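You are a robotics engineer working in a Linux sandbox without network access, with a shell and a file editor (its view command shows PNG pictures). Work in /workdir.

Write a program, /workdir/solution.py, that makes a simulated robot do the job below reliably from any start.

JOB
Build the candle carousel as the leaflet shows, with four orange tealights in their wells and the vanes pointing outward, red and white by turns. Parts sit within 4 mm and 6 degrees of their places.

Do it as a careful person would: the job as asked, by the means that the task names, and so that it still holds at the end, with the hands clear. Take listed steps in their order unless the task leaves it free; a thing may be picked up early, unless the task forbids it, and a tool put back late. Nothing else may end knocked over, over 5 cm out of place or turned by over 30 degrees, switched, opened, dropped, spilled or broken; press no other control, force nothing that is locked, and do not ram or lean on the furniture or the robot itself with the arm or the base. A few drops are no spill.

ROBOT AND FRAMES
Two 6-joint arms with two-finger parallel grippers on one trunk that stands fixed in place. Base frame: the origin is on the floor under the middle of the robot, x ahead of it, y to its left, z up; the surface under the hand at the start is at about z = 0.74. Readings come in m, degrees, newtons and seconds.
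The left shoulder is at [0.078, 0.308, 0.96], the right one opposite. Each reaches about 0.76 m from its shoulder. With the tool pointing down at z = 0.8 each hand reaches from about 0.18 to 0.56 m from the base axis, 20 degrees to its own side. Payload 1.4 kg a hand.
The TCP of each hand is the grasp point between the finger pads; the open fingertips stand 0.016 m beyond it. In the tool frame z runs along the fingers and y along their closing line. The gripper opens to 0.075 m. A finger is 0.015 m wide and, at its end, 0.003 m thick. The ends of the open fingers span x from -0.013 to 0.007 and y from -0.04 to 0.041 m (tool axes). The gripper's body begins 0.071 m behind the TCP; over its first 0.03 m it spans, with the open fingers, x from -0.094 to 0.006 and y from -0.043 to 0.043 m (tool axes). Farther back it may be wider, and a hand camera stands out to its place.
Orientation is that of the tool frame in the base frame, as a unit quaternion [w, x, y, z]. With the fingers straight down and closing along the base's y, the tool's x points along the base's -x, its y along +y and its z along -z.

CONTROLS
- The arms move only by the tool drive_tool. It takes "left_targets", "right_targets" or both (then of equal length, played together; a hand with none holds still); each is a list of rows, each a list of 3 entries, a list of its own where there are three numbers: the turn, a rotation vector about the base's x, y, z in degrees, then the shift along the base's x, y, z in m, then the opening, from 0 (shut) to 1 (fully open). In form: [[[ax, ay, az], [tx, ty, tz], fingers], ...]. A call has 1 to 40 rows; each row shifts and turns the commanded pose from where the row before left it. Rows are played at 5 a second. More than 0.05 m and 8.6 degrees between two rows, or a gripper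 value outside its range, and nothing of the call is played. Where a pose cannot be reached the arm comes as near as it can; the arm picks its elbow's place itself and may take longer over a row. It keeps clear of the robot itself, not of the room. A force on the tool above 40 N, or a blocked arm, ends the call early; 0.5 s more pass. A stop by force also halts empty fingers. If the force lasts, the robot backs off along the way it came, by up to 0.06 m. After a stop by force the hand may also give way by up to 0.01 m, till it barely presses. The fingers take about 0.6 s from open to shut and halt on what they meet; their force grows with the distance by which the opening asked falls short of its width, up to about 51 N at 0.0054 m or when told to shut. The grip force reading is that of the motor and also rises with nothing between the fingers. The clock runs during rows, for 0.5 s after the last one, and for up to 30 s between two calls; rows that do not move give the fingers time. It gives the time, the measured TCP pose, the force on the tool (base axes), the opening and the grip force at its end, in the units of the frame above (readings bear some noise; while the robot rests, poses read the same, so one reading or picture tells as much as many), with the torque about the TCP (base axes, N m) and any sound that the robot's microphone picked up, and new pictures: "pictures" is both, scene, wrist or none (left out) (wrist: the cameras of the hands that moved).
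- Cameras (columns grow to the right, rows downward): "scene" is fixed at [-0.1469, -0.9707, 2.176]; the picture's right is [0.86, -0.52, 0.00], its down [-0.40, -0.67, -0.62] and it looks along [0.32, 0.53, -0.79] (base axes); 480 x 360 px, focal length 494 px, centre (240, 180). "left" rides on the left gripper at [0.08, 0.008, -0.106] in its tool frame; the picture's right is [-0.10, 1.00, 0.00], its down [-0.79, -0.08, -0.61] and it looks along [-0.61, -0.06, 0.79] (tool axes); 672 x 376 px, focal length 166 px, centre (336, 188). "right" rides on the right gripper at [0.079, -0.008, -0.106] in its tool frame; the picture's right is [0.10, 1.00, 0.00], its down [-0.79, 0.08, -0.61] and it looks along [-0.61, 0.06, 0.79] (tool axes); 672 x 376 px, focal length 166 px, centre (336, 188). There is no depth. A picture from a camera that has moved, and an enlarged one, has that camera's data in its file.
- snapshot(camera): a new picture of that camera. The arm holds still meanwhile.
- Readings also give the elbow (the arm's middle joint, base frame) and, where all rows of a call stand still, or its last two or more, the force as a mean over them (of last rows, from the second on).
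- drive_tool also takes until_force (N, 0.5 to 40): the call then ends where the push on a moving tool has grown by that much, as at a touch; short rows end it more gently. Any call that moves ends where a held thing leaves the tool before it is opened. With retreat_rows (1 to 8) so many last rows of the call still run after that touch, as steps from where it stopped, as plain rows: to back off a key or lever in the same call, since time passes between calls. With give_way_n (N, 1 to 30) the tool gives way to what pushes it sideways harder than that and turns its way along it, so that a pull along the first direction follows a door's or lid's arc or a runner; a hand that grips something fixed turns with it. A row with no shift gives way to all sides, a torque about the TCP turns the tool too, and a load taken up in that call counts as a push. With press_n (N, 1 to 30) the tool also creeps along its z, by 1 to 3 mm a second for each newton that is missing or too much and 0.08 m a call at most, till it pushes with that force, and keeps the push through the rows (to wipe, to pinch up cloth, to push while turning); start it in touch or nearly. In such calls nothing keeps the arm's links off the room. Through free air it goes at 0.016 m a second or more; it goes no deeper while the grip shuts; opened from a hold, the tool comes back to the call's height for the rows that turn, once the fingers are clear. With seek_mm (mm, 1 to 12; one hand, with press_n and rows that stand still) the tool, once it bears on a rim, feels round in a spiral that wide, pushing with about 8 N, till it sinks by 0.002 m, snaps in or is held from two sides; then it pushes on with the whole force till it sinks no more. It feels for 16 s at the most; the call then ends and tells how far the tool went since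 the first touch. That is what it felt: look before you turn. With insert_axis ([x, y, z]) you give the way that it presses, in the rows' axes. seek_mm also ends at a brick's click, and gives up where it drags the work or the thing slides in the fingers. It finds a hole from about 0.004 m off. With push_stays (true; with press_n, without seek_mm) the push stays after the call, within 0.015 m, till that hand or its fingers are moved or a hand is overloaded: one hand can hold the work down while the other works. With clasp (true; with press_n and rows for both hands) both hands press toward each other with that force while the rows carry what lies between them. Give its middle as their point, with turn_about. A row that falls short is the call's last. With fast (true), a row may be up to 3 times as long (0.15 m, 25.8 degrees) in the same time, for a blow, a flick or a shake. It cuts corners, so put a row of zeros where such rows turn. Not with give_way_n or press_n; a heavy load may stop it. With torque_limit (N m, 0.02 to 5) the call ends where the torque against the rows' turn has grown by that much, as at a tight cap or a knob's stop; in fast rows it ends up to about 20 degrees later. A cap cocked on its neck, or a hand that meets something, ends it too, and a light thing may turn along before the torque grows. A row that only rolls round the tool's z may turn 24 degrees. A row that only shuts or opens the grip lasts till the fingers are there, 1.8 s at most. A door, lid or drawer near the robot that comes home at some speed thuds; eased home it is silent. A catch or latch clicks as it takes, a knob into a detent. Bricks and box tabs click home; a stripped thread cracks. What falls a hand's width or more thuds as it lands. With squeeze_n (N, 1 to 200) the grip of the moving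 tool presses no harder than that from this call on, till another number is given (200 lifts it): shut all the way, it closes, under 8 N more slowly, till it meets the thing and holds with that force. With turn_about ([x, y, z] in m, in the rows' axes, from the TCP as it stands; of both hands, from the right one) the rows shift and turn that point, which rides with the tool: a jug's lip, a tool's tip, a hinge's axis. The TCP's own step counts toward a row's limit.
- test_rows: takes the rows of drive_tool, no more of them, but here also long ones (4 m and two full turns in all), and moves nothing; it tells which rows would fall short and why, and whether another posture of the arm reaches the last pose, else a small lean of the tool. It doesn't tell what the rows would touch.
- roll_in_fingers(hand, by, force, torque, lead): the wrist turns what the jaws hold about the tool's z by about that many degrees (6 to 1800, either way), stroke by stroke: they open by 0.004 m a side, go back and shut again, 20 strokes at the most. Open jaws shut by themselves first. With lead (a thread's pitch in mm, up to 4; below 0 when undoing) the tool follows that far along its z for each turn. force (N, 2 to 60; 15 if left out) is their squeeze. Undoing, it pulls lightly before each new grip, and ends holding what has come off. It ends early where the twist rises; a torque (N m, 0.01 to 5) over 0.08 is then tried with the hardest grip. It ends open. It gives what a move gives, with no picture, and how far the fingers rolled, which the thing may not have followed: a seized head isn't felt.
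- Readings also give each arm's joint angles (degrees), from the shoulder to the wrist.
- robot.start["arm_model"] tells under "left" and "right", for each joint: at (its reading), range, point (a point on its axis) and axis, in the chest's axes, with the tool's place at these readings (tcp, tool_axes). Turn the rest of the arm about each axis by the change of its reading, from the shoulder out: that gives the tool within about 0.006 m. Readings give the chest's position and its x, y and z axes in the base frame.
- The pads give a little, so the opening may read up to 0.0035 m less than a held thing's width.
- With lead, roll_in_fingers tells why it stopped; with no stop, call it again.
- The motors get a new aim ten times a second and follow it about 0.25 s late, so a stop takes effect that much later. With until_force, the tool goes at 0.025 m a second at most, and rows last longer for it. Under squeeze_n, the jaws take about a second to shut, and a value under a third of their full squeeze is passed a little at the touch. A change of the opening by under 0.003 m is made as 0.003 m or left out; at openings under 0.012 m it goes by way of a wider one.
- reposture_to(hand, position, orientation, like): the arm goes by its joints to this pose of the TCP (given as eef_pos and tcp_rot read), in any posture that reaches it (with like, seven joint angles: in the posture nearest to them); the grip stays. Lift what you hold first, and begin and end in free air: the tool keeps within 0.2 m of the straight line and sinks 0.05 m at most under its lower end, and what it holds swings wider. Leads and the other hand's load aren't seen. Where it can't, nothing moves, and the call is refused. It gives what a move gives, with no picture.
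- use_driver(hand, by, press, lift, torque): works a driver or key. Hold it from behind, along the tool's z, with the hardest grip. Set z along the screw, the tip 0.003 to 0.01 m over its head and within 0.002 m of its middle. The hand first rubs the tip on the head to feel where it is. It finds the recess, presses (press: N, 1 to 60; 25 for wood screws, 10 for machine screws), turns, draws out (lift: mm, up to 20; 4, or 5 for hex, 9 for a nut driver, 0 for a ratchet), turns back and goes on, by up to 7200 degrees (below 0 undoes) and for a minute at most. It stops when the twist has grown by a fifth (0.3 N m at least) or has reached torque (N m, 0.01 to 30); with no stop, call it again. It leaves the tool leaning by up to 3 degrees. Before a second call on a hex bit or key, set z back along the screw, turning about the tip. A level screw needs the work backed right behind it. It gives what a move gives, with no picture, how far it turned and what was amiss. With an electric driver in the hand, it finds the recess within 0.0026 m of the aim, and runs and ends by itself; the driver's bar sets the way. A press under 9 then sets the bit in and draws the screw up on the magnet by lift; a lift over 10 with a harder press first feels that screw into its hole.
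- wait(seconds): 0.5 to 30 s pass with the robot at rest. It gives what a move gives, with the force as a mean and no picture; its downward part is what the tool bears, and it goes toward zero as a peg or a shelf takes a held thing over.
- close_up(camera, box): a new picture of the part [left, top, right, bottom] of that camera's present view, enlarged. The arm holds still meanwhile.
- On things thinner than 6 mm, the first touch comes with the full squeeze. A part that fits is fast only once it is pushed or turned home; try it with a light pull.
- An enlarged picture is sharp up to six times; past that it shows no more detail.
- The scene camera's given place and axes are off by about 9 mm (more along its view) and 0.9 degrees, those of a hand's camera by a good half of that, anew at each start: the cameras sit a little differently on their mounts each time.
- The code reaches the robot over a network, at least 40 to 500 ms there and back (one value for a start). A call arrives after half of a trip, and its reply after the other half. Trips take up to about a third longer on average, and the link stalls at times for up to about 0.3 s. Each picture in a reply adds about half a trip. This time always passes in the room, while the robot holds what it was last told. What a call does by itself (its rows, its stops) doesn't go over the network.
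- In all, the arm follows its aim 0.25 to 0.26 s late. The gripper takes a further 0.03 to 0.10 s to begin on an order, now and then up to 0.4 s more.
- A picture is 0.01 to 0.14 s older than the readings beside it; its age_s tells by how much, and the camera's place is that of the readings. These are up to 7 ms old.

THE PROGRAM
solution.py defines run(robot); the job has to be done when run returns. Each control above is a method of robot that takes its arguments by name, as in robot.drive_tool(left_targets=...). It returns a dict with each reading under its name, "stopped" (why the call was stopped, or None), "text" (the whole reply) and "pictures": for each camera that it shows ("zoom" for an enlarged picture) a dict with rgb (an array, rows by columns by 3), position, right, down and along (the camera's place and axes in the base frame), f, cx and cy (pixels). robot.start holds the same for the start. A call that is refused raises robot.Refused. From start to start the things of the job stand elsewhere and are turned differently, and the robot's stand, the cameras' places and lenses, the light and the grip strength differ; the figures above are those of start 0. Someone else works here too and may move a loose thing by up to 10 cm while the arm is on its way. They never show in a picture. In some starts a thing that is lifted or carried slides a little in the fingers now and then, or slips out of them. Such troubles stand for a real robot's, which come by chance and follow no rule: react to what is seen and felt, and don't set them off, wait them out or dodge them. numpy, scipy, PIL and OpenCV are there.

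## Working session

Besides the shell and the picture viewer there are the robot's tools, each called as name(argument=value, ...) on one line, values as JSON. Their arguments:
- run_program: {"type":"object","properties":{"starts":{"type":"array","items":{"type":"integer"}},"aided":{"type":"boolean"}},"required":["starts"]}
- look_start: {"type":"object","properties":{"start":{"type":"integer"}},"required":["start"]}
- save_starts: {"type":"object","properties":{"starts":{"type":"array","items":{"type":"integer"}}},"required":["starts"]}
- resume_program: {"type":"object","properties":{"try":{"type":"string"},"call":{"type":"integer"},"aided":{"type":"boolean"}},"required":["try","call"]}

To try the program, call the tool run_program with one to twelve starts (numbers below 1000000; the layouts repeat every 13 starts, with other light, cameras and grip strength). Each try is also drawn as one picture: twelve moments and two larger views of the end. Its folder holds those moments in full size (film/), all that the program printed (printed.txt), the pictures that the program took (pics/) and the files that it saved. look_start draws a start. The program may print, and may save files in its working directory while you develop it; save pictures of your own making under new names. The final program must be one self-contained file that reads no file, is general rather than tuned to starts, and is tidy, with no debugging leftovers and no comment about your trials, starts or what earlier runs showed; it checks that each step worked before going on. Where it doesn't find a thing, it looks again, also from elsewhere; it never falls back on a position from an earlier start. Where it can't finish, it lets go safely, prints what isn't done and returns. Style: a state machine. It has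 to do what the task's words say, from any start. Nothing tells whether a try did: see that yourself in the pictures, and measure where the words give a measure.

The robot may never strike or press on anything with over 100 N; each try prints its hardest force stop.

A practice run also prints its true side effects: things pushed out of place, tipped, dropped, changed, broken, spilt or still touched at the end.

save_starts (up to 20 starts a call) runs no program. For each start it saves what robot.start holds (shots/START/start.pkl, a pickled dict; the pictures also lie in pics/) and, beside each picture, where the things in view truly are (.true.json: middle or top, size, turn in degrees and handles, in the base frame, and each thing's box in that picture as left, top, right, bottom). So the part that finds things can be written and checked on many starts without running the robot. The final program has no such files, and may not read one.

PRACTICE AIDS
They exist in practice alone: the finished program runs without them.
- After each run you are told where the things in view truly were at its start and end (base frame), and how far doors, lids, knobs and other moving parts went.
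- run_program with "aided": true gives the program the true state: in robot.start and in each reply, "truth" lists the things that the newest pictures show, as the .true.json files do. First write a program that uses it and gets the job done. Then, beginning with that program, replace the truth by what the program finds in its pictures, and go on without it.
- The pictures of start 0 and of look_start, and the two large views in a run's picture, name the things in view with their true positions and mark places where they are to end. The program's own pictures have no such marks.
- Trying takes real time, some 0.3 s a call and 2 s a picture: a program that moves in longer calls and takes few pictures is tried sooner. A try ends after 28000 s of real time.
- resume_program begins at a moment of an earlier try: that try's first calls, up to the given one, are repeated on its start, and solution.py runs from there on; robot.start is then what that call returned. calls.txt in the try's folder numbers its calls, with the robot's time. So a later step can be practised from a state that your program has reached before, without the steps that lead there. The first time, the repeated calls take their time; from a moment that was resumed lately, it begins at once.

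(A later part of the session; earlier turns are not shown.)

```bash
cd /workdir && cat tmp/ca.py && wc -l src/*.py && sed -n 1,400p src/h_plan.py
```

```text
import sys,re,time; sys.path.insert(0,'/workdir/tmp')
from cp import *
for run,n in [('033_start1506',861),('033_start1506',891),('033_start1506',921),('033_start1506',764),('032_start1402',871),('032_start1414',659),('032_start1414',686),('033_start1503',892),('033_start1511',777),('036_start2019',697),('036_start2024',654),('036_start2024',668),('036_start2035',809),('036_start2044',717),('036_start2044',732),('036_start2048',820),('036_start2048',833)]:
    m,job=at(run,n); np=m.np; t=time.time()
    arm,part=job.arm,job.part
    square = arm.grip.askew and abs(part.local[1, 1]) > 0.99
    held = m.Grip(m.inv(part.local), min(arm.grip.width, arm.width + 0.003), good=arm.grip.good or square)
    p=m.Planner(job.scene,part).toward(job.seats); out=[]
    for d in (1,2):
        r=p.hand_over(arm,held,d); out.append(r and (round(r[0],1),r[1].G[:3,3].round(3)*1e3))
    print(run,n,arm.side,out,'%.1fs'%(time.time()-t),flush=True)
   186 src/a_geom.py
   156 src/b_shapes.py
   242 src/c_sight.py
   113 src/d_grips.py
   163 src/d_parts.py
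   127 src/e_belief.py
   273 src/f_arm.py
   258 src/g_scene.py
   501 src/h_plan.py
   454 src/i_skills.py
   352 src/j_job.py
  2825 total


# ---------------------------------------------------------------- keeping clear

TRANSIT, BULK, BERTH = 0.012, 0.006, 0.015
TRUNK = [block((-100, -560, 700), (182, 560, 840), 50), block((-100, -360, 800), (110, 360, 905), 50),
         block((-150, -100, 900), (126, 100, 1500), 50)]
UNSURVEYED = block((100, -900, 700), (900, 900, 915), 30)
YONDER = [block((-50, -600, 0), (500, -115, 70), 20), block((-500, 600, 0), (500, 800, 700), 30),
          block((180, -250, 0), (500, 300, 300), 20)]


def elbow_room(one, other):
    """How far the outlines of two arms are apart. The robot keeps them nearly a berth apart by itself."""
    least = (np.linalg.norm(one[1][:, None] - other[1], axis=2) - Arm.RADII[:, None] - Arm.RADII).min()
    for (T, _, pieces), (_, balls, _) in ((one, other), (other, one)):
        P = apply(inv(T), balls)[:, None]
        least = min(least, (np.linalg.norm(P - P.clip(pieces.min(1), pieces.max(1)), axis=2).T - Arm.RADII).min())
    return least


class Room:
    """What an arm has to keep clear of. partner gives the other arm's joints and opening, if it counts.
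    A load is a shape with its pose in the tool frame."""

    def __init__(self, scene, arm, partner=None, skip=None):
        self.arm, self.balls = arm, np.zeros((0, 3))
        things = [t for t in scene.things if t.seen and t is not skip and t is not arm.held]
        if not partner:
            things = [t for t in things if t is not arm.partner.held]
        solids = [(t.shape, t.T, BULK * (t.kind is LEAFLET)) for t in things] + [(s, np.eye(4), BULK) for s in TRUNK]
        if not scene.surveyed:
            solids.append((UNSURVEYED, np.eye(4), BULK))
        if partner:
            (T, self.balls), self.outline = arm.partner.balls(partner[0]), arm.partner.outline(*partner)
            solids += [(jaws(partner[1]), T, 0.001), (PALM, T, BULK)]
        self.sure = len(solids)
        leaflet, board = scene.of_kind(LEAFLET)[0], scene.of_kind(VANE_BOARD)[0]
        for zone, beside in zip(YONDER, (board, scene.base, None if leaflet.known else scene.base)):
            if beside and beside.known:
                solids.append((zone, pose(None, [*beside.T[:2, 3], TABLE]), 0))
        self.solids, self.inverses = solids, [inv(T) for _, T, _ in solids]
        self.middles = np.array([apply(T, shape.middle) for shape, T, _ in solids])
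        self.radii = np.array([shape.radius + extra for shape, _, extra in solids])

    def near(self, points, reach, count):
        far = np.linalg.norm(self.middles[:count, None] - points, axis=2).min(1)
        return np.flatnonzero(far < self.radii[:count] + reach)

    def slack(self, q, width, load=None, enough=0.025):
        """How far the arm is from touching anything; bulky parts are to stay a little farther off."""
        T, balls = self.arm.balls(q)
        least = min(enough, (balls[:, 2] - Arm.RADII).min() - TABLE - BULK)
        bodies = [(jaws(width), T, 0), (PALM, T, BULK)] + ([(load[0], T @ load[1], 0)] if load else [])
        for shape, B, extra in bodies:
            least = min(least, apply(B, shape.corners)[:, 2].min() - TABLE - extra)
            for others, radii in ((self.balls, Arm.RADII[:len(self.balls)]), (balls[:7], Arm.RADII[:7])):
                least = min(least, shape.distance(apply(inv(B), others), least + BULK, radii) - BULK)
            for i in self.near(apply(B, shape.middle), shape.radius + least + extra, None if extra else self.sure):
                other, O, more = self.solids[i]
                least = min(least, clearance(shape, B, other, O, least + extra + more) - extra - more)
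        for i in self.near(balls, Arm.RADII.max() + least + BULK, None):
            least = self.solids[i][0].distance(apply(self.inverses[i], balls), least + BULK, Arm.RADII) - BULK
        apart = np.linalg.norm(balls[:, None] - self.balls, axis=2) - Arm.RADII[:, None] - Arm.RADII[:len(self.balls)]
        if apart.min(initial=1) > 0.2:
            return least
        return min(least, apart.min() - 2 * BULK, elbow_room(self.arm.outline(q, width), self.outline) - BERTH)

    def free_line(self, A, B, width, margins, load=None):
        """Whether the tool can go straight from A to B; margins gives the slack needed at both ends (mm)."""
        step = gap(A, B)
        shares = np.linspace(0, 1, int(np.linalg.norm(step[:3]) / 0.012) + 2)
        q, room = self.arm.solve(np.array([nudged(A, s * step) for s in shares]))
        needs = np.interp(shares, (0, 1), margins) * MM
        free = (self.slack(p, width, load, need + 1e-4) >= need for p, need in zip(q, needs))
        return room.min() > 1.5 * RAD and all(free)

    def waypoints(self, A, B):
        """Joint angles of poses by which the tool might get from A to B."""
        vias = [shifted(T, h * EZ) for T in (A, B) for h in (0.02, 0.05, 0.1, 0.16)] + [home_pose(self.arm)]
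        vias += [backed(T, d) for T in (A, B) for d in (0.03, 0.07)]
        vias += [shifted(T, d * heading(k * math.pi / 3)) for T in (A, B) for d in (0.04, 0.1) for k in range(6)]
        middle = (A[:3, 3] + B[:3, 3]) / 2
        places = middle * (1, 1, 0) + RANDOM.uniform((-0.17, -0.15, 0.9), (0.05, 0.15, 1.13), (50, 3))
        q, room = self.arm.solve(np.concatenate([vias, poses(hand_turns(self.arm, middle, 50), places)]))
        return q[room > 2 * RAD]

    def route(self, goal, width, load=None):
        """A free way to the joint angles goal, as the corners of a path; a narrow one only if no wide one is found."""
        arm = self.arm
        ends = [(arm.pose_at(q), self.slack(q, width, load)) for q in (arm.q, goal)]

        def spread(A, B):
            step = gap(A, B)
            return np.linalg.norm(step[:3]) + 0.15 * np.linalg.norm(step[3:])

        def spare(q, margin):
            T = arm.pose_at(q)
            slack = self.slack(q, width, load)
            return slack if slack >= min(margin, *(s - 0.001 + 12 * margin * spread(E, T) for E, s in ends)) else None

        def passable(a, b, margin):
            marks = [arm.pose_at(q) for q in np.linspace(a, b, 5)]
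            length, s = sum(map(spread, marks, marks[1:])) + 1e-6, 0.0
            while s < 1:
                slack = spare(b + s * (a - b), margin)
                if slack is None:
                    return False
                s += max(0.005, slack - 0.004) / length
            return True

        for margin in (TRANSIT, 0.007, 0.004, 0.002):
            nodes = np.vstack([arm.q, goal, self.waypoints(ends[0][0], ends[1][0])])
            usable = functools.lru_cache(maxsize=None)(lambda i: i == 1 or spare(nodes[i], margin) is not None)
            path = shortest_way(nodes, lambda i, j: usable(j) and passable(nodes[i], nodes[j], margin))
            if path:
                return path
        raise Setback(f'no free way for the {arm.side} arm')


def shortest_way(nodes, linked, tries=400):
    """The postures on the shortest way from the first of the nodes to the second, or None."""
    far = np.linalg.norm((nodes[:, None] - nodes) * (1, 1, 0.8, 0.5, 0.5, 0.3), axis=2) + 0.05
    ways, queue = {0: []}, [(far[0, j] + far[j, 1], far[0, j], j, 0) for j in range(1, len(nodes))]
    heapq.heapify(queue)
    while queue and tries and 1 not in ways:
        _, cost, i, before = heapq.heappop(queue)
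        if i not in ways:
            tries -= 1
            if linked(before, i):
                ways[i] = ways[before] + [nodes[i]]
                for j in set(range(len(nodes))) - set(ways):
                    heapq.heappush(queue, (cost + far[i, j] + far[j, 1], cost + far[i, j], j, i))
    return ways.get(1)


def home_pose(arm):
    return pose(frame(-EZ, -heading(0.25 * arm.sign)) @ rot(-EY * 10 * RAD), (0.27, 0.36 * arm.sign, 1.03))


def hand_turns(arm, point, count, low=(-15, -45, -100), high=(95, 45, 100)):
    """Random orientations of the tool near a point: leaning outward, leaning aside and rolled, in degrees."""
    angles = RANDOM.uniform(low, high, (count, 3)) * (-RAD, RAD, RAD)
    return frame(-EZ, (arm.shoulder - point) * (1, 1, 0)) @ Rotation.from_euler('YXZ', angles).as_matrix()


def strain(q, room, care=1.0):
    """How awkward postures are: near the joints' ends, across the trunk, with the wrist bent aside, or stretched out,
    which counts by the care that the work takes, since a stretched arm follows small steps poorly."""
    turn, _, elbow, _, aside, roll = np.moveaxis(q / RAD, -1, 0)
    cost = np.exp(-room / (7 * RAD)) * 2 + (np.maximum(turn - 40, 0) / 25) ** 2 + ((aside - 90) / 55) ** 2
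    cost += (roll / 150) ** 2 + care * (np.maximum(70 - elbow, 0) / 30) ** 2
    return np.where(room > 4.5 * RAD, cost, np.inf)


# ---------------------------------------------------------------- where to look from

def vantage(scene, arm, point, distance, rate, sights, course=(), tries=30):
    """Joint angles from which the arm's camera sees the point. rate(ways, q) gives the cost of lines of sight;
    each sight is some points that are to show, and the thing to which they belong.
    The course lists postures that the other arm is to take meanwhile."""
    count, other = 4000, arm.partner
    R, lens = hand_turns(arm, point, count), arm.lens(np.eye(4))
    ways = np.einsum('nij,nj->ni', R, lens.rays(RANDOM.uniform((0.27, 0.14), (0.73, 0.4), (count, 2)) * lens.size))
    farther = RANDOM.uniform(1, 1.4, count)
    T = poses(R, point - ways * distance * farther[:, None] - R @ lens.eye)
    q, room = arm.solve(T)
    uv = lens.project((np.vstack([points[:12] for points, _ in sights]) - T[:, None, :3, 3]) @ R)[0]
    cost = np.nan_to_num(rate(ways, q) + 0.2 * np.linalg.norm(q - arm.q, axis=1)) + 0.3 * strain(q, room)
    cost += 0.6 * farther + 3 * (1 - lens.inside(uv, 5).mean(1)) + np.where(T[:, 2, 3] > TABLE + 0.1, 0, np.inf)
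    spaces, found = [Room(scene, arm, (posture, other.width)) for posture in (other.q, *course)], []
    for i in np.argsort(cost)[:600]:
        if cost[i] == np.inf or len(found) == tries or (found and cost[i] > min(found)[0]):
            break
        if all(space.slack(q[i], arm.width, arm.load, 0.016) > 0.015 for space in spaces):
            hidden = max(hidden_share(scene, arm, T[i], spaces[0].balls, *sight) for sight in sights)
            found.append((cost[i] + 3 * hidden, i))
    if not found and distance > 0.3:
        raise Setback(f'the {arm.side} arm finds no place to look from')
    return q[min(found)[1]] if found else vantage(scene, arm, point, 1.2 * distance, rate, sights, course)


def hidden_share(scene, arm, T, balls, X, thing):
    """How many of the points X of a thing would be hidden by others with the tool at T."""
    eye = arm.lens(T).eye
    rays = unit(X - eye)
    along = np.clip(rays @ (balls - eye).T, 0, np.linalg.norm(X - eye, axis=1)[:, None])
    hidden = (np.linalg.norm(eye + along[..., None] * rays[:, None] - balls, axis=2) < Arm.RADII).any(1)
    for shape, B in scene.blockers(thing, arm) + [(jaws(arm.width), T)]:
        hidden |= shape.hides(apply(inv(B), X), apply(inv(B), eye))
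    return hidden.sum() / max(len(X), 1)


def from_above(elevation, others=(), apart=50, tried=()):
    """Rates lines of sight: they are to look down by about that many degrees, to differ from the others
    by the angle apart, and a little from those that were tried."""
    def rate(ways, _):
        cost = ((np.arcsin(-ways[:, 2]) / RAD - elevation) / 25) ** 2
        for other, least in [(way, apart) for way in others] + [(way, 30) for way in tried]:
            cost += 4 * (1 - np.minimum(np.arccos(np.abs(ways @ other).clip(0, 1)) / (least * RAD), 1)) ** 2
        return cost
    return rate


# ---------------------------------------------------------------- how to get a part to its seat

SPINS = np.array([pose(rot(EZ * a * RAD)) for a in range(0, 360, 10)])


class Seat:
    """A place on a host. The part's tip (a height on its axis) goes in at the mouth by depth, if it is aimed to within
    leeway; it is let go when it has no more than fall to go. All are given in mm."""

    def __init__(self, kind, host, mouth, tip, depth, leeway, fall=0.0, turn=0.0):
        self.kind, self.host, self.part = kind, host, None
        self.tip, self.depth, self.leeway, self.fall = tip * MM * EZ, depth * MM, leeway, fall * MM
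        self.local = pose(rot(EZ * turn), np.array(mouth) * MM - self.tip - self.depth * EZ)

    @property
    def T(self):
        return self.host.T @ self.local

    @property
    def mouth(self):
        return apply(self.T, self.tip + self.depth * EZ)

    def miss(self, part):
        """How far the part's tip is from where it belongs, in the seat's axes."""
        return apply(inv(self.T) @ part.T, self.tip) - self.tip

    def raised(self, height):
        return self.T @ pose(None, height * EZ)

    def course(self, arm, q, height):
        """The part's pose at a height over the seat, and the slant of its way. Through the mouth it goes on the arc
        that the shoulder gives alone, which leaves the other joints exact; it comes upright when it is well inside."""
        _, points, axes = arm.chain.links(q)
        speed, over = cross(axes[1], self.mouth - points[1]), height - self.depth + 0.0005
        slant = speed / speed[2] if over > -0.0045 else EZ
        T = shifted(self.raised(height), (slant - EZ) * over)
        lean = max(over + min(0.55 * (self.depth - self.fall), 0.011), 0) / speed[2]
        return turn_about(apply(T, self.tip), axes[1] * lean) @ T, slant


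def spins_of(kind):
    return SPINS[:1] if kind in VANES else SPINS


class Choices:
    """For each of some grips, the best of some poses of the part at which an arm can hold it, worked out when asked.
    clear(grip, j, T) tells whether pose number j, with the tool at T, is free."""

    def __init__(self, arm, grips, places, rise, clear, care, ease=0.0):
        self.grips, self.clear, self.found = grips, clear, {}
        self.tools = places @ np.array([g.G for g in grips])[:, None]
        ends = map(arm.solve, (self.tools, shifted(self.tools, rise * EZ)))
        self.costs = np.maximum(*(strain(q, room + ease, care) for q, room in ends)) + [[g.cost] for g in grips]
        self.least = self.costs.min(1)

    def best(self, i):
        """The cost and the number of the pose for grip i; the cost is infinite if there is none."""
        if i not in self.found:
            order = [j for j in np.argsort(self.costs[i])[:24] if self.costs[i, j] < np.inf]
            free = ((self.costs[i, j], j) for j in order if self.clear(self.grips[i], j, self.tools[i, j]))
            self.found[i] = next(free, (np.inf, None))
        return self.found[i]

    def possible(self, count):
        """The numbers of the best grips that will do."""
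        order = [i for i in np.argsort(self.least) if self.least[i] < np.inf]
        return list(itertools.islice((i for i in order if self.best(i)[0] < np.inf), count))


class Planner:
    """Finds the grips, and hand-overs if need be, by which one part gets to one of some seats."""

    def __init__(self, scene, part, shunned=()):
        self.scene, self.part, self.shunned = scene, part, shunned
        self.grips, self.spins = grips_of(part.kind), spins_of(part.kind)
        self.rooms = {arm: Room(scene, arm, skip=part) for arm in scene.arms}
        self.starts = {arm: self.pickings(arm) for arm in scene.arms}
        self.places = self.endings = None

    def toward(self, seats):
        self.places = [(seat, spin) for seat in seats for spin in self.spins]
        grips = [grip.squared() for grip in self.grips]
        self.endings = {arm: self.fittings(arm, grips) for arm in self.scene.arms}
        return self

    def fittings(self, arm, grips, ease=0):
        """The ways to fit the part; ease cuts the margins, for a grip that has turned out a little unlike its plan."""
        room, margins = Room(self.scene, arm, skip=self.part), (1 - ease, 1.5 - ease)

        def clear(grip, j, T):
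            seat = self.places[j][0]
            hover = shifted(T, (seat.depth + HOVER) * seat.T[:3, 2])
            return (room.free_line(T, hover, grip.width + 0.004, margins)
                    and room.free_line(T, backed(T, STANDOFF), grip.loose, margins))

        choices = Choices(arm, grips, np.array([seat.raised(0.7 * seat.fall) @ spin for seat, spin in self.places]),
                          self.places[0][0].depth + HOVER, clear, 5, ease * RAD)
        choices.least[[not grip.good for grip in grips]] = np.inf
        return choices

    def pickings(self, arm):
        """The ways to take the part up. One that stands in a rack must not be twisted, or it jams in its hole."""
        room, racked = self.rooms[arm], self.scene.rack_of(self.part)
        margins = (0.3, 2.5 if racked or self.shunned else 5)

        def clear(grip, _, T):
            return (room.free_line(T, backed(T, STANDOFF), grip.wide, margins)
                    and room.free_line(T, shifted(T, STANDOFF * EZ), grip.width, (0.3, 3)))

        choices = Choices(arm, self.grips, self.part.T @ self.spins, STANDOFF, clear, 1.5)
        if racked:
            choices.least[[grip.twists for grip in self.grips]] = np.inf
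        for G in self.shunned:
            alike = np.array([grip.resembles(G) for grip in self.grips])
            choices.least += 1.5 * alike
            choices.costs += 1.5 * alike[:, None]
        return choices

    def meeting(self, giver, held, prices):
        """The best way to pass the part from the grip held into one of the other arm's grips, which have their prices:
        (cost, the grip, the giver's tool pose), or None."""
        taker, count = giver.partner, 1000
        grips = [g.turned(a * RAD) for g in prices for a in range(0, 360, 20)] if len(self.spins) > 1 else prices
        grips = [g for g in grips if hands_apart(held, g)]
        if not grips:
            return None
        places = RANDOM.uniform((0.3, -0.17, 0.86), (0.45, 0.17, 1.06), (count, 3))
        A = poses(hand_turns(giver, places.mean(0), count, (-10, -50, -110), (100, 50, 110)), places)
        B = (A @ inv(held.G))[:, None] @ np.array([g.G for g in grips])
        qa, room = giver.solve(A)
        qb, other_room = taker.solve(B)
        cost = (strain(qa, room) + 2 * (places[:, 2] - 0.86))[:, None] + strain(qb, other_room)
        cost += [prices[g.source] + 1 for g in grips]
        fifth = np.partition(cost, 4, axis=0)[4]
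        cost[cost > fifth] = np.inf
        for i, j in zip(*np.unravel_index(np.argsort(cost, None)[:90], cost.shape)):
            if cost[i, j] == np.inf:
                break
            grip = grips[j]
            if (self.rooms[giver].slack(qa[i], held.wide, (self.part.shape, inv(held.G))) > TRANSIT
                    and Room(self.scene, taker, (qa[i], held.width), self.part).free_line(
                        B[i, j], backed(B[i, j], STANDOFF), grip.wide, (1, 4))
                    and Room(self.scene, giver, (qb[i, j], grip.width), self.part).free_line(
                        A[i], backed(A[i], STANDOFF), held.loose, (0, 2))):
                return cost[i, j], grip, A[i]
        return None

    def hand_over(self, giver, held, depth):
        """A meeting from which the part can be fitted after depth hand-overs in all, or None."""
        ends = self.endings[giver.partner]
        if depth == 1:
            return self.meeting(giver, held, {self.grips[i]: ends.best(i)[0] for i in ends.possible(14)})
        goals = [self.grips[i] for i in self.endings[giver].possible(14)]
        grips = [g for g in self.grips
                 if not (g.askew or g.snug) and any(len(self.spins) > 1 or hands_apart(g, goal) for goal in goals)]
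        plans = []
        for _ in range(8):
            first = self.meeting(giver, held, {g: g.cost for g in grips})
            if not first or any(plan[0] < first[0] + 4 for plan in plans):
                break
            if second := self.hand_over(giver.partner, first[1], 1):
                plans.append((first[0] + second[0], *first[1:]))
            grips = [g for g in grips if not g.resembles(first[1].source.G)]
        return min(plans, key=lambda plan: plan[0], default=None)

    def pick(self, depth):
        """The cost, the arm and the grip with which to take the part up for depth hand-overs, or None."""
        options = []
        for arm, picks in self.starts.items():
            ends = self.endings[arm]
            least = picks.least + (0 if depth else ends.least)
            for i in picks.possible(6 // depth) if depth else np.argsort(least):
                if least[i] >= min([np.inf] + [option[0] for option in options]):
                    break
                cost, j = picks.best(i)
                if cost < np.inf:
                    grip = self.grips[i].turned(j * 10 * RAD)
                    rest = self.hand_over(arm, grip, depth) if depth else ends.best(i)
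                    options += [(cost + rest[0], arm, grip)] if rest and rest[0] < np.inf else []
        return min(options, key=lambda option: option[0], default=None)


def cheapest(plan_for):
    """The plan that costs least; more hand-overs are only tried while they might pay."""
    best = None
    for depth in range(3):
        if not best or best[0] > 1 + 2 * depth:
            best = min(filter(None, (best, plan_for(depth))), key=lambda plan: plan[0], default=None)
    return best


@functools.lru_cache(maxsize=30000)
def hands_apart(held, grip):
    """Whether a hand can come and take the grip while another has the grip held."""
    if grip.G[:3, 2] @ held.G[:3, 2] > 0.5:
        return False
```

```bash
cd /workdir && cat src/d_grips.py && cat tmp/cp.py
```

```text
# ---------------------------------------------------------------- ways to hold the parts

class Grip:
    """The tool's pose in the frame of a part that it holds, across a width. good tells if it will do for fitting.
    A grip that is askew takes the part by its edges; the pads may then turn it square. A snug one is made with
    the fingers opened less than usual."""

    good, askew, snug = True, False, False

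    def __init__(self, G, width, cost=0.0, **traits):
        self.G, self.width, self.cost, self.source = G, width, cost, self
        vars(self).update(traits)

    def turned(self, spin):
        return Grip(**{**vars(self), 'G': pose(rot(EZ * spin)) @ self.G}) if spin else self

    def squared(self):
        """What a grip that is a little askew becomes once the pads have turned the part."""
        if not (self.askew and self.good):
            return self
        pinch, closing = apply(self.G, (FINGERTIP - 0.004) * EZ), self.G[:3, 1]
        return Grip(turn_about(pinch, swing(closing, np.sign(closing[1]) * EY)) @ self.G, self.width, self.cost)

    def resembles(self, G):
        return np.linalg.norm(gap(G, self.G) / np.repeat([0.013, 0.42], 3)) < 1

    def fits(self, width):
        """Whether fingers that have shut to this width can have the part between them."""
        return 0.96 * (0.008 if self.askew else self.width) - 0.0037 < width < self.width + 0.005

    @property
    def twists(self):
        """Whether the pads may turn the part by much."""
        return self.askew and self.width > 0.0095

    @property
    def wide(self):
        """The opening with which the fingers come."""
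        return min(OPEN, self.width + (0.009 if self.askew or self.snug else 0.014))

    @property
    def loose(self):
        """The opening with which they go."""
        return min(OPEN, self.width + 0.009)


def grips_at(shape, point, closing, way, width, bite, pitches, cost=0.0, good=True, **traits):
    """Grips on a point that lies bite (mm) deep between the pads, pitched about the closing line from way."""
    found, fingers = [], jaws_shape(round(width + 1.5))
    for sense, pitch in itertools.product((1, -1), pitches):
        R = frame(way, sense * cross(closing, way)) @ rot(-EY * pitch * RAD)
        G = pose(R, np.array(point) * MM - R @ (-0.0005, 0, FINGERTIP - bite * MM))
        if clearance(fingers, G, shape, np.eye(4), 0.01) > 0 and clearance(PALM, G, shape, np.eye(4), 0.01) > 0.006:
            more = (wrap(pitch - 25, 360) / 60) ** 2 * good
            found.append(Grip(G, width * MM, cost + more, good=good and -10 <= pitch <= 65, **traits))
    return found


def round_grips(kind, *bands):
    """Grips across a round part; a band gives height, width, bite and cost."""
    pitches = sorted({*range(-20, 66, 10), *range(-165, 181, 15)} - {-15, 15, 45})
    return [g for h, width, bite, cost in bands
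            for g in grips_at(kind.shape, (0, 0, h), EY, -EZ, width, bite, pitches, cost) if g.G[1, 1] > 0]


def root_grips():
    """Grips on a vane's root: from above, a little rolled, from the side, on the peg, and across its edges.
    Near its inner end the opening fingers would wedge between the neighbours on the hub."""
    at = functools.partial(grips_at, RED_VANE.shape)
    for x, z, bite, cost in ((11, 7, 4, 0), (16, 7, 4, 0.1), (3, 7, 4, 0.2), (13, 9, 3, 0.4)):
        yield from at((x, 0, z), EY, -EZ, 8, bite, range(-165, 181, 15), cost, x > 8)
    for x, roll in itertools.product((12, 16), (4, -4, 8, -8)):
        R, width = rot(roll * RAD * EX), 8 + abs(roll) / 7
        yield from at((x, 0, 8), R[:, 1], -R[:, 2], width, 3.5, range(-30, 46, 15), roll ** 2 / 16, askew=True)
    for way in (EY, -EY):
        yield from at((15, 0, 6.25), EZ, way, 12.5, 3.5, range(-45, 46, 15), 0.5, False)
        yield from at((0, 0, -6), EX, way, 8, 3, range(-60, 61, 20), 1.0, False)
    yield from at((0, 0, -9.5), EX, EZ, 8, 3, range(-60, 61, 15), 0.8, False)
    for roll in [a * RAD for a in range(0, 360, 15) if a % 90]:
        R, width = rot(roll * EX), 8 * abs(math.cos(roll)) + 12.5 * abs(math.sin(roll))
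        for bite, cost in ((6, 1.2), (3.5, 2.0)):
            cost += abs(wrap(roll, math.pi / 2))
            yield from at((14, 0, 6.25), R[:, 1], -R[:, 2], width, bite, range(-60, 61, 20), cost, False, askew=True)


def blade_grips():
    """Grips on a vane's blade: by its faces, and as a last resort by its edges."""
    at, blade = functools.partial(grips_at, RED_VANE.shape), rot(BLADE_PITCH * EX)
    for point, way in (((64, -8, 0), EY), ((64, 8, 0), -EY)):
        yield from at(blade @ point + BLADE_AXIS * EZ, blade[:, 2], blade @ way, 2.2, 7, range(-40, 41, 20), 0.4, False)
    yield from at((72, 0, BLADE_AXIS), blade[:, 2], -EX, 2.2, 7, range(-40, 41, 20), 0.3, False)
    yield from at((72, 0, BLADE_AXIS), blade[:, 1], -blade[:, 2], 44, 3.5, range(-30, 31, 15), 7, False, snug=True)


@functools.lru_cache(maxsize=None)
def forks():
    """Ways to straddle a seated vane, over its root or its blade."""
    return [g for point, width in (((16, 0, 8), 8), ((34, 0, 3), 25), ((34, 0, 3), 33))
            for g in grips_at(RED_VANE.shape, point, EY, -EZ, width, 4, range(-60, 76, 15))]


@functools.lru_cache(maxsize=None)
def grips_of(kind):
    if kind in VANES:
        return [*root_grips(), *blade_grips()] if kind is RED_VANE else grips_of(RED_VANE)
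    return round_grips(kind, *{
        TEALIGHT: [(11.5, 38, 3, 0), (13, 38, 2.5, 0.4)],
        SPINDLE: [(55, 6, 9, 0), (75, 6, 9, 0), (95, 6, 9, 0.2), (120, 6, 9, 0.6)],
        TREE: [(51, 30, 3, 0.1), (35, 40, 3, 0.1), (18, 50, 6, 0), (66.5, 20, 3, 0.6)],
        HUB: [(-12, 59.8, 7, 0), (-7, 59.8, 5, 0.2)],
        FINIAL: [(13, 16, 6, 0.2), (18, 16, 5, 0), (22, 16, 4, 0.3)]}[kind])
import sys; sys.path.insert(0,'/workdir')
from rp import *
def at(run,n,own=False):
    m=module(run,own); m.Dev.robot=Player(entries(path(run)),n,n); m.Dev.out=sys.stdout
    job,state=m.restore(f'{path(run)}/cp_{n}.pkl'); m.Dev.job=job; m.Dev.robot.start=m.Dev.first; m.Dev.hook=lambda *a:None
    return m,job
```

```bash
cd /workdir && sed -n 400,510p src/h_plan.py && cat src/j_job.py
```

```text
        return False
    return (clearance(jaws(held.loose), held.G, jaws(grip.wide), grip.G, 0.004) > 0.003
            and clearance(PALM, held.G, PALM, grip.G, 0.016) > 0.015)


def swept(T, hub, turn):
    """The poses through which T passes as it is turned with the hub."""
    steps = np.linspace(0, turn, int(abs(turn) / (5 * RAD)) + 2)
    return steps, np.array([turn_about(hub.T[:3, 3], hub.T[:3, 2] * a) @ T for a in steps])


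def fork_for(scene, hub, turn):
    """The arm, the seated vane and the grip with which the hub can be swung farthest toward the turn, and how far."""
    options = []
    for arm, vane, grip in itertools.product(scene.arms, scene.of_kind(*VANES), forks()):
        if vane.seat:
            steps, tools = swept(vane.T @ grip.G, hub, turn)
            costs = np.maximum.accumulate(strain(*arm.solve(tools)))
            costs += grip.cost + 15 * grip.width + 2.5 * np.abs(steps - turn)
            k = np.argmin(costs)
            if costs[k] < np.inf and abs(steps[k]) > 15 * RAD:
                options.append((costs[k], arm, vane, grip, steps[k]))
    for _, arm, vane, grip, reach in sorted(options, key=lambda option: option[0])[:150]:
        free = True
        for step in (0, reach, reach / 2):
            with hub.supposed(hub.spun(step)):
                T = vane.T @ grip.G
                free = free and Room(scene, arm, skip=vane).free_line(T, backed(T, STANDOFF), grip.loose, (1.5, 3))
        if free:
            return arm, vane, grip, reach
    raise Setback('no way is found to turn the hub')


def pushed(part, A, way):
    """Where a part should come to lie if shut fingers go that way from the pose A."""
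    T, spread, count = part.T, 0.55 * part.shape.radius, 14
    for B in (shifted(A, way * (k + 1) / count) for k in range(count)):
        if clearance(jaws(SHUT), B, part.shape, T, 0.002) < 0.0005:
            middle = apply(T, part.shape.middle)
            lever = cross(EZ, apply(B, FINGERTIP * EZ) - middle) / spread
            slide = np.linalg.solve(np.eye(3) + np.outer(lever, lever), way / count)
            T = shifted(turn_about(middle, EZ * (lever @ slide) / spread) @ T, slide)
    return T


def pushes(scene, arm, part):
    """Ways to push the part with shut fingers, the easiest first: the tool's pose, its way, and the part's new pose."""
    count, corners = 3000, part.corners
    points = 0.25 * part.middle + 0.75 * RANDOM.choice(corners, count)
    ways = 0.06 * unit(RANDOM.normal(size=(count, 3)) * (1, 1, 0))
    A = poses(hand_turns(arm, part.middle, count, (-10, -25, -110), (50, 25, 110)), points - 0.45 * ways)
    A = backed(A, FINGERTIP)
    heights = corners[:, 2].min() + RANDOM.choice((0.004, 0.013), count)
    A[:, 2, 3] = heights - (A[:, 2, :3] @ jaws(SHUT).corners.T).min(1)
    along = np.einsum('nij,ni->nj', A[:, :3, :3], unit(ways))
    cost = np.maximum(strain(*arm.solve(A)), strain(*arm.solve(shifted(A, ways))))
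    cost += 3 * np.minimum(along[:, 2], 0) ** 2 + np.minimum(along[:, 0], 0) ** 2 + RANDOM.uniform(0, 0.5, count)
    before, during = Room(scene, arm), Room(scene, arm, skip=part)
    others = [t for t in scene.things if t.known and t is not part]
    for i in itertools.takewhile(lambda i: cost[i] < np.inf, np.argsort(cost)[:600]):
        B = shifted(A[i], ways[i])
        if before.free_line(A[i], backed(A[i], STANDOFF), SHUT, (3, 5)) and during.free_line(A[i], B, SHUT, (2.5, 2.5)):
            T = pushed(part, A[i], ways[i])
            if (np.linalg.norm(apply(T, part.shape.corners) - corners, axis=1).max() > 0.02
                    and all(clearance(part.shape, shifted(T, 0.003 * EZ), t.shape, t.T, 0.001) > 0 for t in others)):
                yield arm, A[i], ways[i], T


def push_for(scene, part):
    """The push that should leave the most ways to take the part up, nearer to the middle of the table."""
    options, arms = [], [] if scene.rack_of(part) else scene.arms
    for arm, A, way, T in itertools.chain(*(itertools.islice(pushes(scene, arm, part), 25) for arm in arms)):
        ahead = apply(T, part.shape.middle)[0]
        if ahead > min(scene.safe_edge() + 0.03, part.middle[0]):
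            with part.supposed(T):
                grips = sum(len(picks.possible(12)) for picks in Planner(scene, part).starts.values())
            options.append((grips - 30 * abs(ahead - 0.42), (arm, A, way, T)))
            if grips >= 12:
                break
    if not options:
        raise Setback(f'no way is found to take or push the {part.kind.name}')
    return highest(options)[1]


def resting_place(scene, arm):
    """The tool's pose for laying the held part down on a free spot, as low and as upright as may be."""
    part, count, edge, y = arm.held, 6000, scene.safe_edge(), scene.base.middle[1]
    places = RANDOM.uniform((edge, y - 0.33, 0), (edge + 0.18, y + 0.33, 0), (count, 3))
    T = poses(hand_turns(arm, places.mean(0), count, (-15, -60, -120), (80, 60, 120)), places)
    P = T @ part.local
    nearest, _, lowest = ((P[:, :3, :3] @ part.shape.corners.T).min(2) + P[:, :3, 3]).T
    rise = TABLE + RANDOM.choice((0.003, 0.012), count) - lowest
    T[:, 2, 3] += rise
    cost = strain(*arm.solve(T)) + 100 * (P[:, 2, :3] @ part.shape.middle + P[:, 2, 3] + rise)
    cost += 8 * np.arccos(P[:, 2, 2].clip(-1, 1)) * (part.kind in (TEALIGHT, TREE, HUB, *VANES))
    cost += np.where(nearest > edge, 8 * (nearest - edge), np.inf)
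    room = Room(scene, arm)
    for i in np.argsort(cost)[:1500]:
        if (cost[i] < np.inf and room.free_line(T[i], shifted(T[i], STANDOFF * EZ), arm.grip.wide, (2, 12), arm.load)
                and room.free_line(T[i], backed(T[i], STANDOFF), arm.grip.wide, (2, 4))):
            return T[i]
    raise Setback(f'no free spot is found for the {part.kind.name}')


# ---------------------------------------------------------------- the job, as a state machine

def seats_of(scene):
    """All places, in the leaflet's order of steps."""
    base, spindle, hub = (scene.of_kind(kind)[0] for kind in (BASE, SPINDLE, HUB))
    return [[Seat(TEALIGHT, base, well, 0, 6.2, 0.6, 3) for well in WELLS],
            [Seat(SPINDLE, base, (0, 0, 0), 0, 20, 1.0, 0.5)],
            [Seat(TREE, spindle, (0, 0, 150), 0, 130, 1.3, 1.5)],
            [Seat(HUB, spindle, (0, 0, 150), -30, 17, 1.0, 0.5)],
            [Seat(kind, hub, SOCKET_RADIUS * heading(a), -13.5, 13.5, 0.7, turn=a)
             for kind, a in zip(VANES * 3, SOCKETS)],
            [Seat(FINIAL, hub, (0, 0, 0), -10, 10, 0.9)]]


class Job(Hands):
    """Each state is a method that gives the next state, or None at the end.
    part is what is being worked on; seat is set from when it is taken there till it sits or is found elsewhere."""

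    MOST_SETBACKS, MOST_IN_A_ROW = 60, 14
    ROUNDS = [(depth, limit) for limit in (1.8, 3.3, 4.5, 6.5, 7.5, 9, 12, 99)
              for depth in range(3) if limit > 1.5 + 2 * depth]

    def __init__(self, robot):
        super().__init__(robot)
        self.steps, self.hub = seats_of(self.scene), self.scene.of_kind(HUB)[0]
        self.uncalibrated = list(self.scene.arms)
        self.arm = self.part = self.seats = self.seat = self.spin = self.turn = self.trouble = None
        self.shunned = {thing: [] for thing in self.scene.things}
        self.setbacks = self.in_a_row = self.with_this_grip = self.reviews = 0

    def run(self, state):
        while state:
            note('state', self, state)
            try:
                state = state()
            except (Setback, self.robot.Refused) as trouble:
                note('setback', trouble)
                self.trouble, self.setbacks, self.in_a_row = trouble, self.setbacks + 1, self.in_a_row + 1
                hopeless = self.setbacks > self.MOST_SETBACKS or self.in_a_row > self.MOST_IN_A_ROW
                state = self.finish if hopeless else self.recover

    def open_seats(self, kind=None):
        """The empty places of the first step that isn't done."""
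        for step in self.steps:
            if not all(seat.part for seat in step):
                return [seat for seat in step if not seat.part and kind in (None, seat.kind)]
        return []

    def spots(self, thing):
        """Squares of the table in which to look for a thing, the likeliest first.
        Each has its middle, half its size, and whether things off the boards count too."""
        base = self.scene.base.middle
        if thing.kind is LEAFLET:
            yield from [(base + (0.2, 0, 0), 0.18, False)] * 2
            return
        if thing.seen:
            yield from [(thing.middle, half, True) for half in (0.13, 0.07, 0.17)]
        quarters = [(x, y, 0.11) for x in (-0.11, 0.11) for y in (-0.08, 0.08)]
        for x, y, half in [(0, 0, 0.17), *quarters, (0, 0, 0.17)]:
            yield self.scene.beside_base(thing.kind) + (x, y, 0), half, self.scene.surveyed
        if thing.kind not in FLAT:
            side = np.sign(self.scene.beside_base(thing.kind)[1] - base[1])
            for y, x in itertools.product((0, 0.22, 0.44, -0.22, -0.44), (0.35, 0.57)):
                yield np.array([x, base[1] + y * side, TABLE]), 0.12, True

    def search(self, thing):
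        ways = {}
        for point, half, anywhere in self.spots(thing):
            if not thing.known:
                with contextlib.suppress(Setback):
                    ways.setdefault(half, []).append(self.search_spot(point, half, ways.get(half, [])[-1:], anywhere))

    def get_bearings(self):
        """Finds the base, and learns on it how each arm and its camera truly stand."""
        scene, arm = self.scene, self.uncalibrated[0]
        for each in sorted(scene.arms, key=lambda a: -a.sign * a.T[1, 3]):
            self.park(each)
        lookout = (0.33, (0.25, 0.15, 0.33)[self.in_a_row % 3] * arm.sign, 1.06)
        self.travel(arm, arm.solve(pose(frame(-EZ, -EX) @ rot(-EY * 15 * RAD), lookout))[0])
        whole = arm.view(self.robot.snapshot(camera=arm.side)['pictures'][arm.side])
        arm.cast = whole.table_cast(WORK_AREA[130:300, 80:170])
        view = arm.look([(x, y * arm.sign, TABLE) for x in (0.33, 0.62) for y in (-0.2, 0.3)], 0)
        if scene.base.known:
            scene.sight_base(arm, view)
        else:
            scene.scan(arm, view, [BASE])
        if not scene.base.known:
            raise Setback('the base is not found')
        self.calibrate(arm)
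        self.uncalibrated.pop(0)
        return self.get_bearings if self.uncalibrated else self.survey

    def survey(self):
        scene = self.scene
        for thing in sorted(scene.things, key=lambda t: t.kind is LEAFLET):
            self.search(thing)
        note('missing', [t.kind.name for t in scene.things if not t.known])
        note('things', scene)
        scene.surveyed = True
        return self.choose

    def best_plan(self, parts, rounds):
        """The part, the seat and the turn of the hub of the first plan that is good enough, or None.
        Each round gives a number of hand-overs and a limit to the cost. The wells are filled from the far side,
        as the hand leans over the near ones."""
        shoulder = self.nearer_arm(parts[0].middle).shoulder
        seats = sorted(self.open_seats(), key=lambda seat: -np.linalg.norm(seat.mouth - shoulder))
        angles = [0]
        if seats[0].kind in VANES and not self.seat:
            angles = [0, 60] if len(seats) == 6 else sorted(range(-150, 181, 30), key=abs)

        @functools.lru_cache(maxsize=None)
        def planner(part, _turn):
            return Planner(self.scene, part, self.shunned[part])

        @functools.lru_cache(maxsize=None)
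        def cost(depth, turn, seat, part):
            with self.hub.supposed(self.hub.spun(turn * RAD)):
                plan = part.kind is seat.kind and planner(part, turn).toward([seat]).pick(depth)
            return plan[0] - 0.5 * (turn == 0) + RANDOM.uniform(0, 0.7 * self.in_a_row) if plan else np.inf

        for (depth, limit), turn, seat, part in itertools.product(rounds, angles, seats, parts):
            if cost(depth, turn, seat, part) < limit:
                note('plan', part.kind.name, depth, round(cost(depth, turn, seat, part), 2), turn)
                return part, seat, turn * RAD
        return None

    def choose(self):
        """Settles on the next part: one that needs no hand-over, if there is such a one."""
        scene, seats = self.scene, self.open_seats()
        if not seats:
            return self.review
        needed = [t for t in scene.loose() if t.kind in [seat.kind for seat in seats]]
        for thing in scene.of_kind(*BOARDS) * bool(self.in_a_row) + needed:
            self.search(thing)
        loose = sorted((t for t in needed if t.known), key=lambda t: (len(self.shunned[t]), t.middle[0]))
        if not loose:
            self.in_a_row += 4
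            raise Setback(f'the {needed[0].kind.name} is not found')
        plan = not self.in_a_row and len(loose) > 1 and self.best_plan(loose, self.ROUNDS[:2])
        self.part = plan[0] if plan else loose[0]
        return self.locate

    def locate(self):
        """Takes a close look at the part and at what lies round it."""
        part, arm = self.part, self.nearer_arm(self.part.middle)
        self.park(arm.partner)
        if not self.inspect(arm, part):
            part.lose()
            raise Setback(f'the {part.kind.name} is not where it was')
        note('things', self.scene, part)
        known = [t for t in self.scene.loose() if t.known]
        self.look_round(arm, part)
        for thing in known:
            if not thing.known:
                note('gone', thing.kind.name)
                self.search(thing)
        return self.plan

    def plan(self):
        """Settles on the part's seat, and on how the hub is to stand for it. After a setback it may sit already."""
        miss = np.linalg.norm(self.seat.miss(self.part)) if self.seat else np.inf
        if miss < 0.005 and self.in_a_row % 3:
            self.part.attach(self.seat.host)
            return self.check
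        if miss > 0.02:
            self.seat = None
        plan = self.best_plan([self.part], self.ROUNDS)
        if not plan:
            return self.dislodge
        self.seats, self.turn = [plan[1]], plan[2]
        return self.turn_rotor if self.turn else self.pick

    def dislodge(self):
        """A part that offers no grip is first left for later; then it is pushed to another place."""
        self.shunned[self.part].append(np.eye(4))
        if len(self.shunned[self.part]) > 1:
            self.push(self.part)
        raise Setback(f'the {self.part.kind.name} offers no grip where it lies')

    def turn_rotor(self):
        """Turns the hub; while it has no vanes, it is enough to count its sockets from another one."""
        hub = self.hub
        goal = hub.spun(self.turn)
        if len(self.open_seats()) == 6:
            hub.local = goal
        for _ in range(4):
            turn = gap(hub.local, goal)[5]
            if abs(turn) > 18 * RAD:
                self.turn_hub(hub, turn)
        return self.pick

    def pick(self):
        part = self.part
        planner = Planner(self.scene, part, self.shunned[part])
        for self.seats in (self.seats, self.open_seats(part.kind)):
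            plan = cheapest(planner.toward(self.seats).pick)
            if plan:
                break
        else:
            raise Setback(f'no grip is found for the {part.kind.name}')
        _, self.arm, grip = plan
        self.shunned[part].append(grip.source.G)
        self.with_this_grip = 0
        self.park(self.arm.partner)
        self.pick_up(self.arm, part, grip)
        return self.carry

    def carry(self):
        """Goes to the seat if the grip will do for that; else passes the part to the other hand."""
        arm, part = self.arm, self.part
        square = arm.grip.askew and abs(part.local[1, 1]) > 0.99
        held = Grip(inv(part.local), min(arm.grip.width, arm.width + 0.003), good=arm.grip.good or square)
        planner = Planner(self.scene, part).toward(self.seats)

        def plan_for(depth):
            if depth:
                return planner.hand_over(arm, held, depth)
            cost, j = planner.fittings(arm, [held], 2.5).best(0)
            return (cost, None, planner.places[j]) if held.good and cost < np.inf else None

        plan = cheapest(plan_for)
        if not plan and self.seats != self.open_seats(part.kind):
            self.seats = self.open_seats(part.kind)
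            return self.carry
        if not plan:
            return self.put_aside
        note('carry', round(plan[0], 2), 'hand over' if plan[1] else 'fit')
        if not plan[1]:
            self.seat, self.spin = plan[2]
            return self.fit
        self.pass_on(arm, *plan[1:])
        self.arm, self.with_this_grip = arm.partner, self.with_this_grip + 0.5
        return self.carry if self.with_this_grip < 4 else self.put_aside

    def put_aside(self):
        """Lays the part down, so as to take it up in a better way."""
        self.seat = None
        self.lay_down(self.arm)
        raise Setback(f'the {self.part.kind.name} had to be laid down')

    def fit(self):
        self.line_up(self.arm, self.seat, self.spin)
        self.insert(self.arm, self.seat, self.spin)
        if self.part.kind is FINIAL:
            self.level_rotor(self.arm, self.seat)
        self.let_go(self.arm, self.seat.host)
        return self.check

    def check(self):
        part, seat = self.part, self.seat
        seat.part = part.seat = None
        if not self.confirm(seat, part):
            part.attach(None)
            raise Setback(f'the {part.kind.name} does not sit in its place')
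        if seat.host.kind is HUB:
            part.local = shifted(part.local, -seat.local[:3, :2] @ seat.miss(part)[:2])
        seat.part, part.seat = part, seat
        self.seat, self.in_a_row = None, 0
        return self.choose

    def trace(self):
        """Accounts for a part that was taken to its seat and doesn't show there. If it is nowhere else,
        the seat gets another look."""
        part = self.part
        self.search(part)
        if part.known:
            return self.locate
        part.known = True
        part.reset(self.seat.local, self.seat.host, doubt(2, 3))
        return self.check

    def review(self):
        """Looks the whole carousel over; what is not clearly in its place gets a closer check."""
        scene, ways = self.scene, []
        self.reviews += 1
        unsure = [seat for step in self.steps for seat in step if seat.kind not in (SPINDLE, HUB)]
        middle = (self.hub.middle + scene.base.middle) / 2
        for arm, elevation in zip(scene.arms * 2, (55, 55, 30, 30)):
            if unsure:
                self.park(arm.partner)
                self.face(arm, middle, 0.25, from_above(elevation, ways, 40), [seat.part.sight() for seat in unsure])
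                view = arm.look(np.vstack([seat.part.corners for seat in unsure] + [self.hub.corners]), 0.015)
                ways.append(unit(middle - view.eye))
                scene.sight_base(arm, view)
                self.sight_host(arm, view, self.hub)
                unsure = [seat for seat in unsure
                          if not (scene.track(arm, view, seat.part, doubt(1, 2)) and self.sits(seat, seat.part))]
        note('unsure', [s.kind.name for s in unsure])
        if unsure and self.reviews < 4:
            self.seat, self.part = unsure[0], unsure[0].part
            return self.check
        return self.finish

    def over_mouth(self, part):
        """How high the part's tip is over the mouth of its seat; infinite if it is elsewhere."""
        at_seat = self.seat and np.linalg.norm(self.seat.miss(part)[:2]) < 0.02
        return self.seat.miss(part)[2] - self.seat.depth if at_seat else np.inf

    def recover(self):
        """After a setback: finds out what the hands have, draws them clear, and takes the job up again."""
        scene, part = self.scene, self.part
        for arm in scene.arms:
            arm.relax()
        holder = next((arm for arm in scene.arms if arm.held), None)
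        vanished = holder and isinstance(self.trouble, Vanished) and holder.width < 0.003
        if vanished or (holder and not holder.grip.fits(holder.width)):
            holder.held = None
            part.lose()
            part.local = shifted(part.T, (TABLE - part.corners[:, 2].min()) * EZ)
            holder.fingers(holder.grip.loose)
        for arm in scene.arms:
            with contextlib.suppress(Setback):
                if not arm.held and isinstance(self.trouble, Cramped):
                    self.shy_away(arm)
                if not arm.held and self.room(arm).slack(arm.q, arm.width) < 0.004:
                    arm.withdraw()
        if holder and holder.held:
            self.arm, self.with_this_grip = holder, self.with_this_grip + 1
            if (rise := HOVER - self.over_mouth(part)) > 0.002:
                holder.glide(shifted(holder.T, min(rise, 0.16) * self.seat.T[:3, 2]), 0.006, wholly=False)
            if self.in_a_row % 3 == 2:
                self.sight_carousel(holder.partner)
            return self.carry if self.with_this_grip < 4 else self.put_aside
        if self.uncalibrated or not scene.surveyed:
            return self.get_bearings if self.uncalibrated else self.survey
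        eye = scene.arms[self.in_a_row % 2]
        if self.in_a_row % 3 == 2:
            self.park(eye.partner)
            self.sight_carousel(eye)
        elif self.in_a_row % 3 == 1 and any(vane.seat for vane in scene.of_kind(*VANES)):
            self.sight_rotor(eye, self.hub)
        if not self.seat:
            return self.choose
        return self.check if part.parent else self.trace

    def finish(self):
        """Lets go of what is still held, in its seat or on a free spot, parks the hands and tells what isn't done."""
        for _, arm in itertools.product(range(3), sorted(self.scene.arms, key=lambda arm: bool(arm.held))):
            with contextlib.suppress(Setback, self.robot.Refused):
                if arm.held:
                    (self.let_go if self.over_mouth(arm.held) < 0.003 else self.lay_down)(arm)
                self.park(arm)
        missing = [seat.kind.name for step in self.steps for seat in step if not seat.part]
        print(f'Not in place: {", ".join(missing)} ({self.trouble}).' if missing else 'The carousel is built.')


def run(robot):
    job = Job(robot)
    job.run(job.get_bearings)
```

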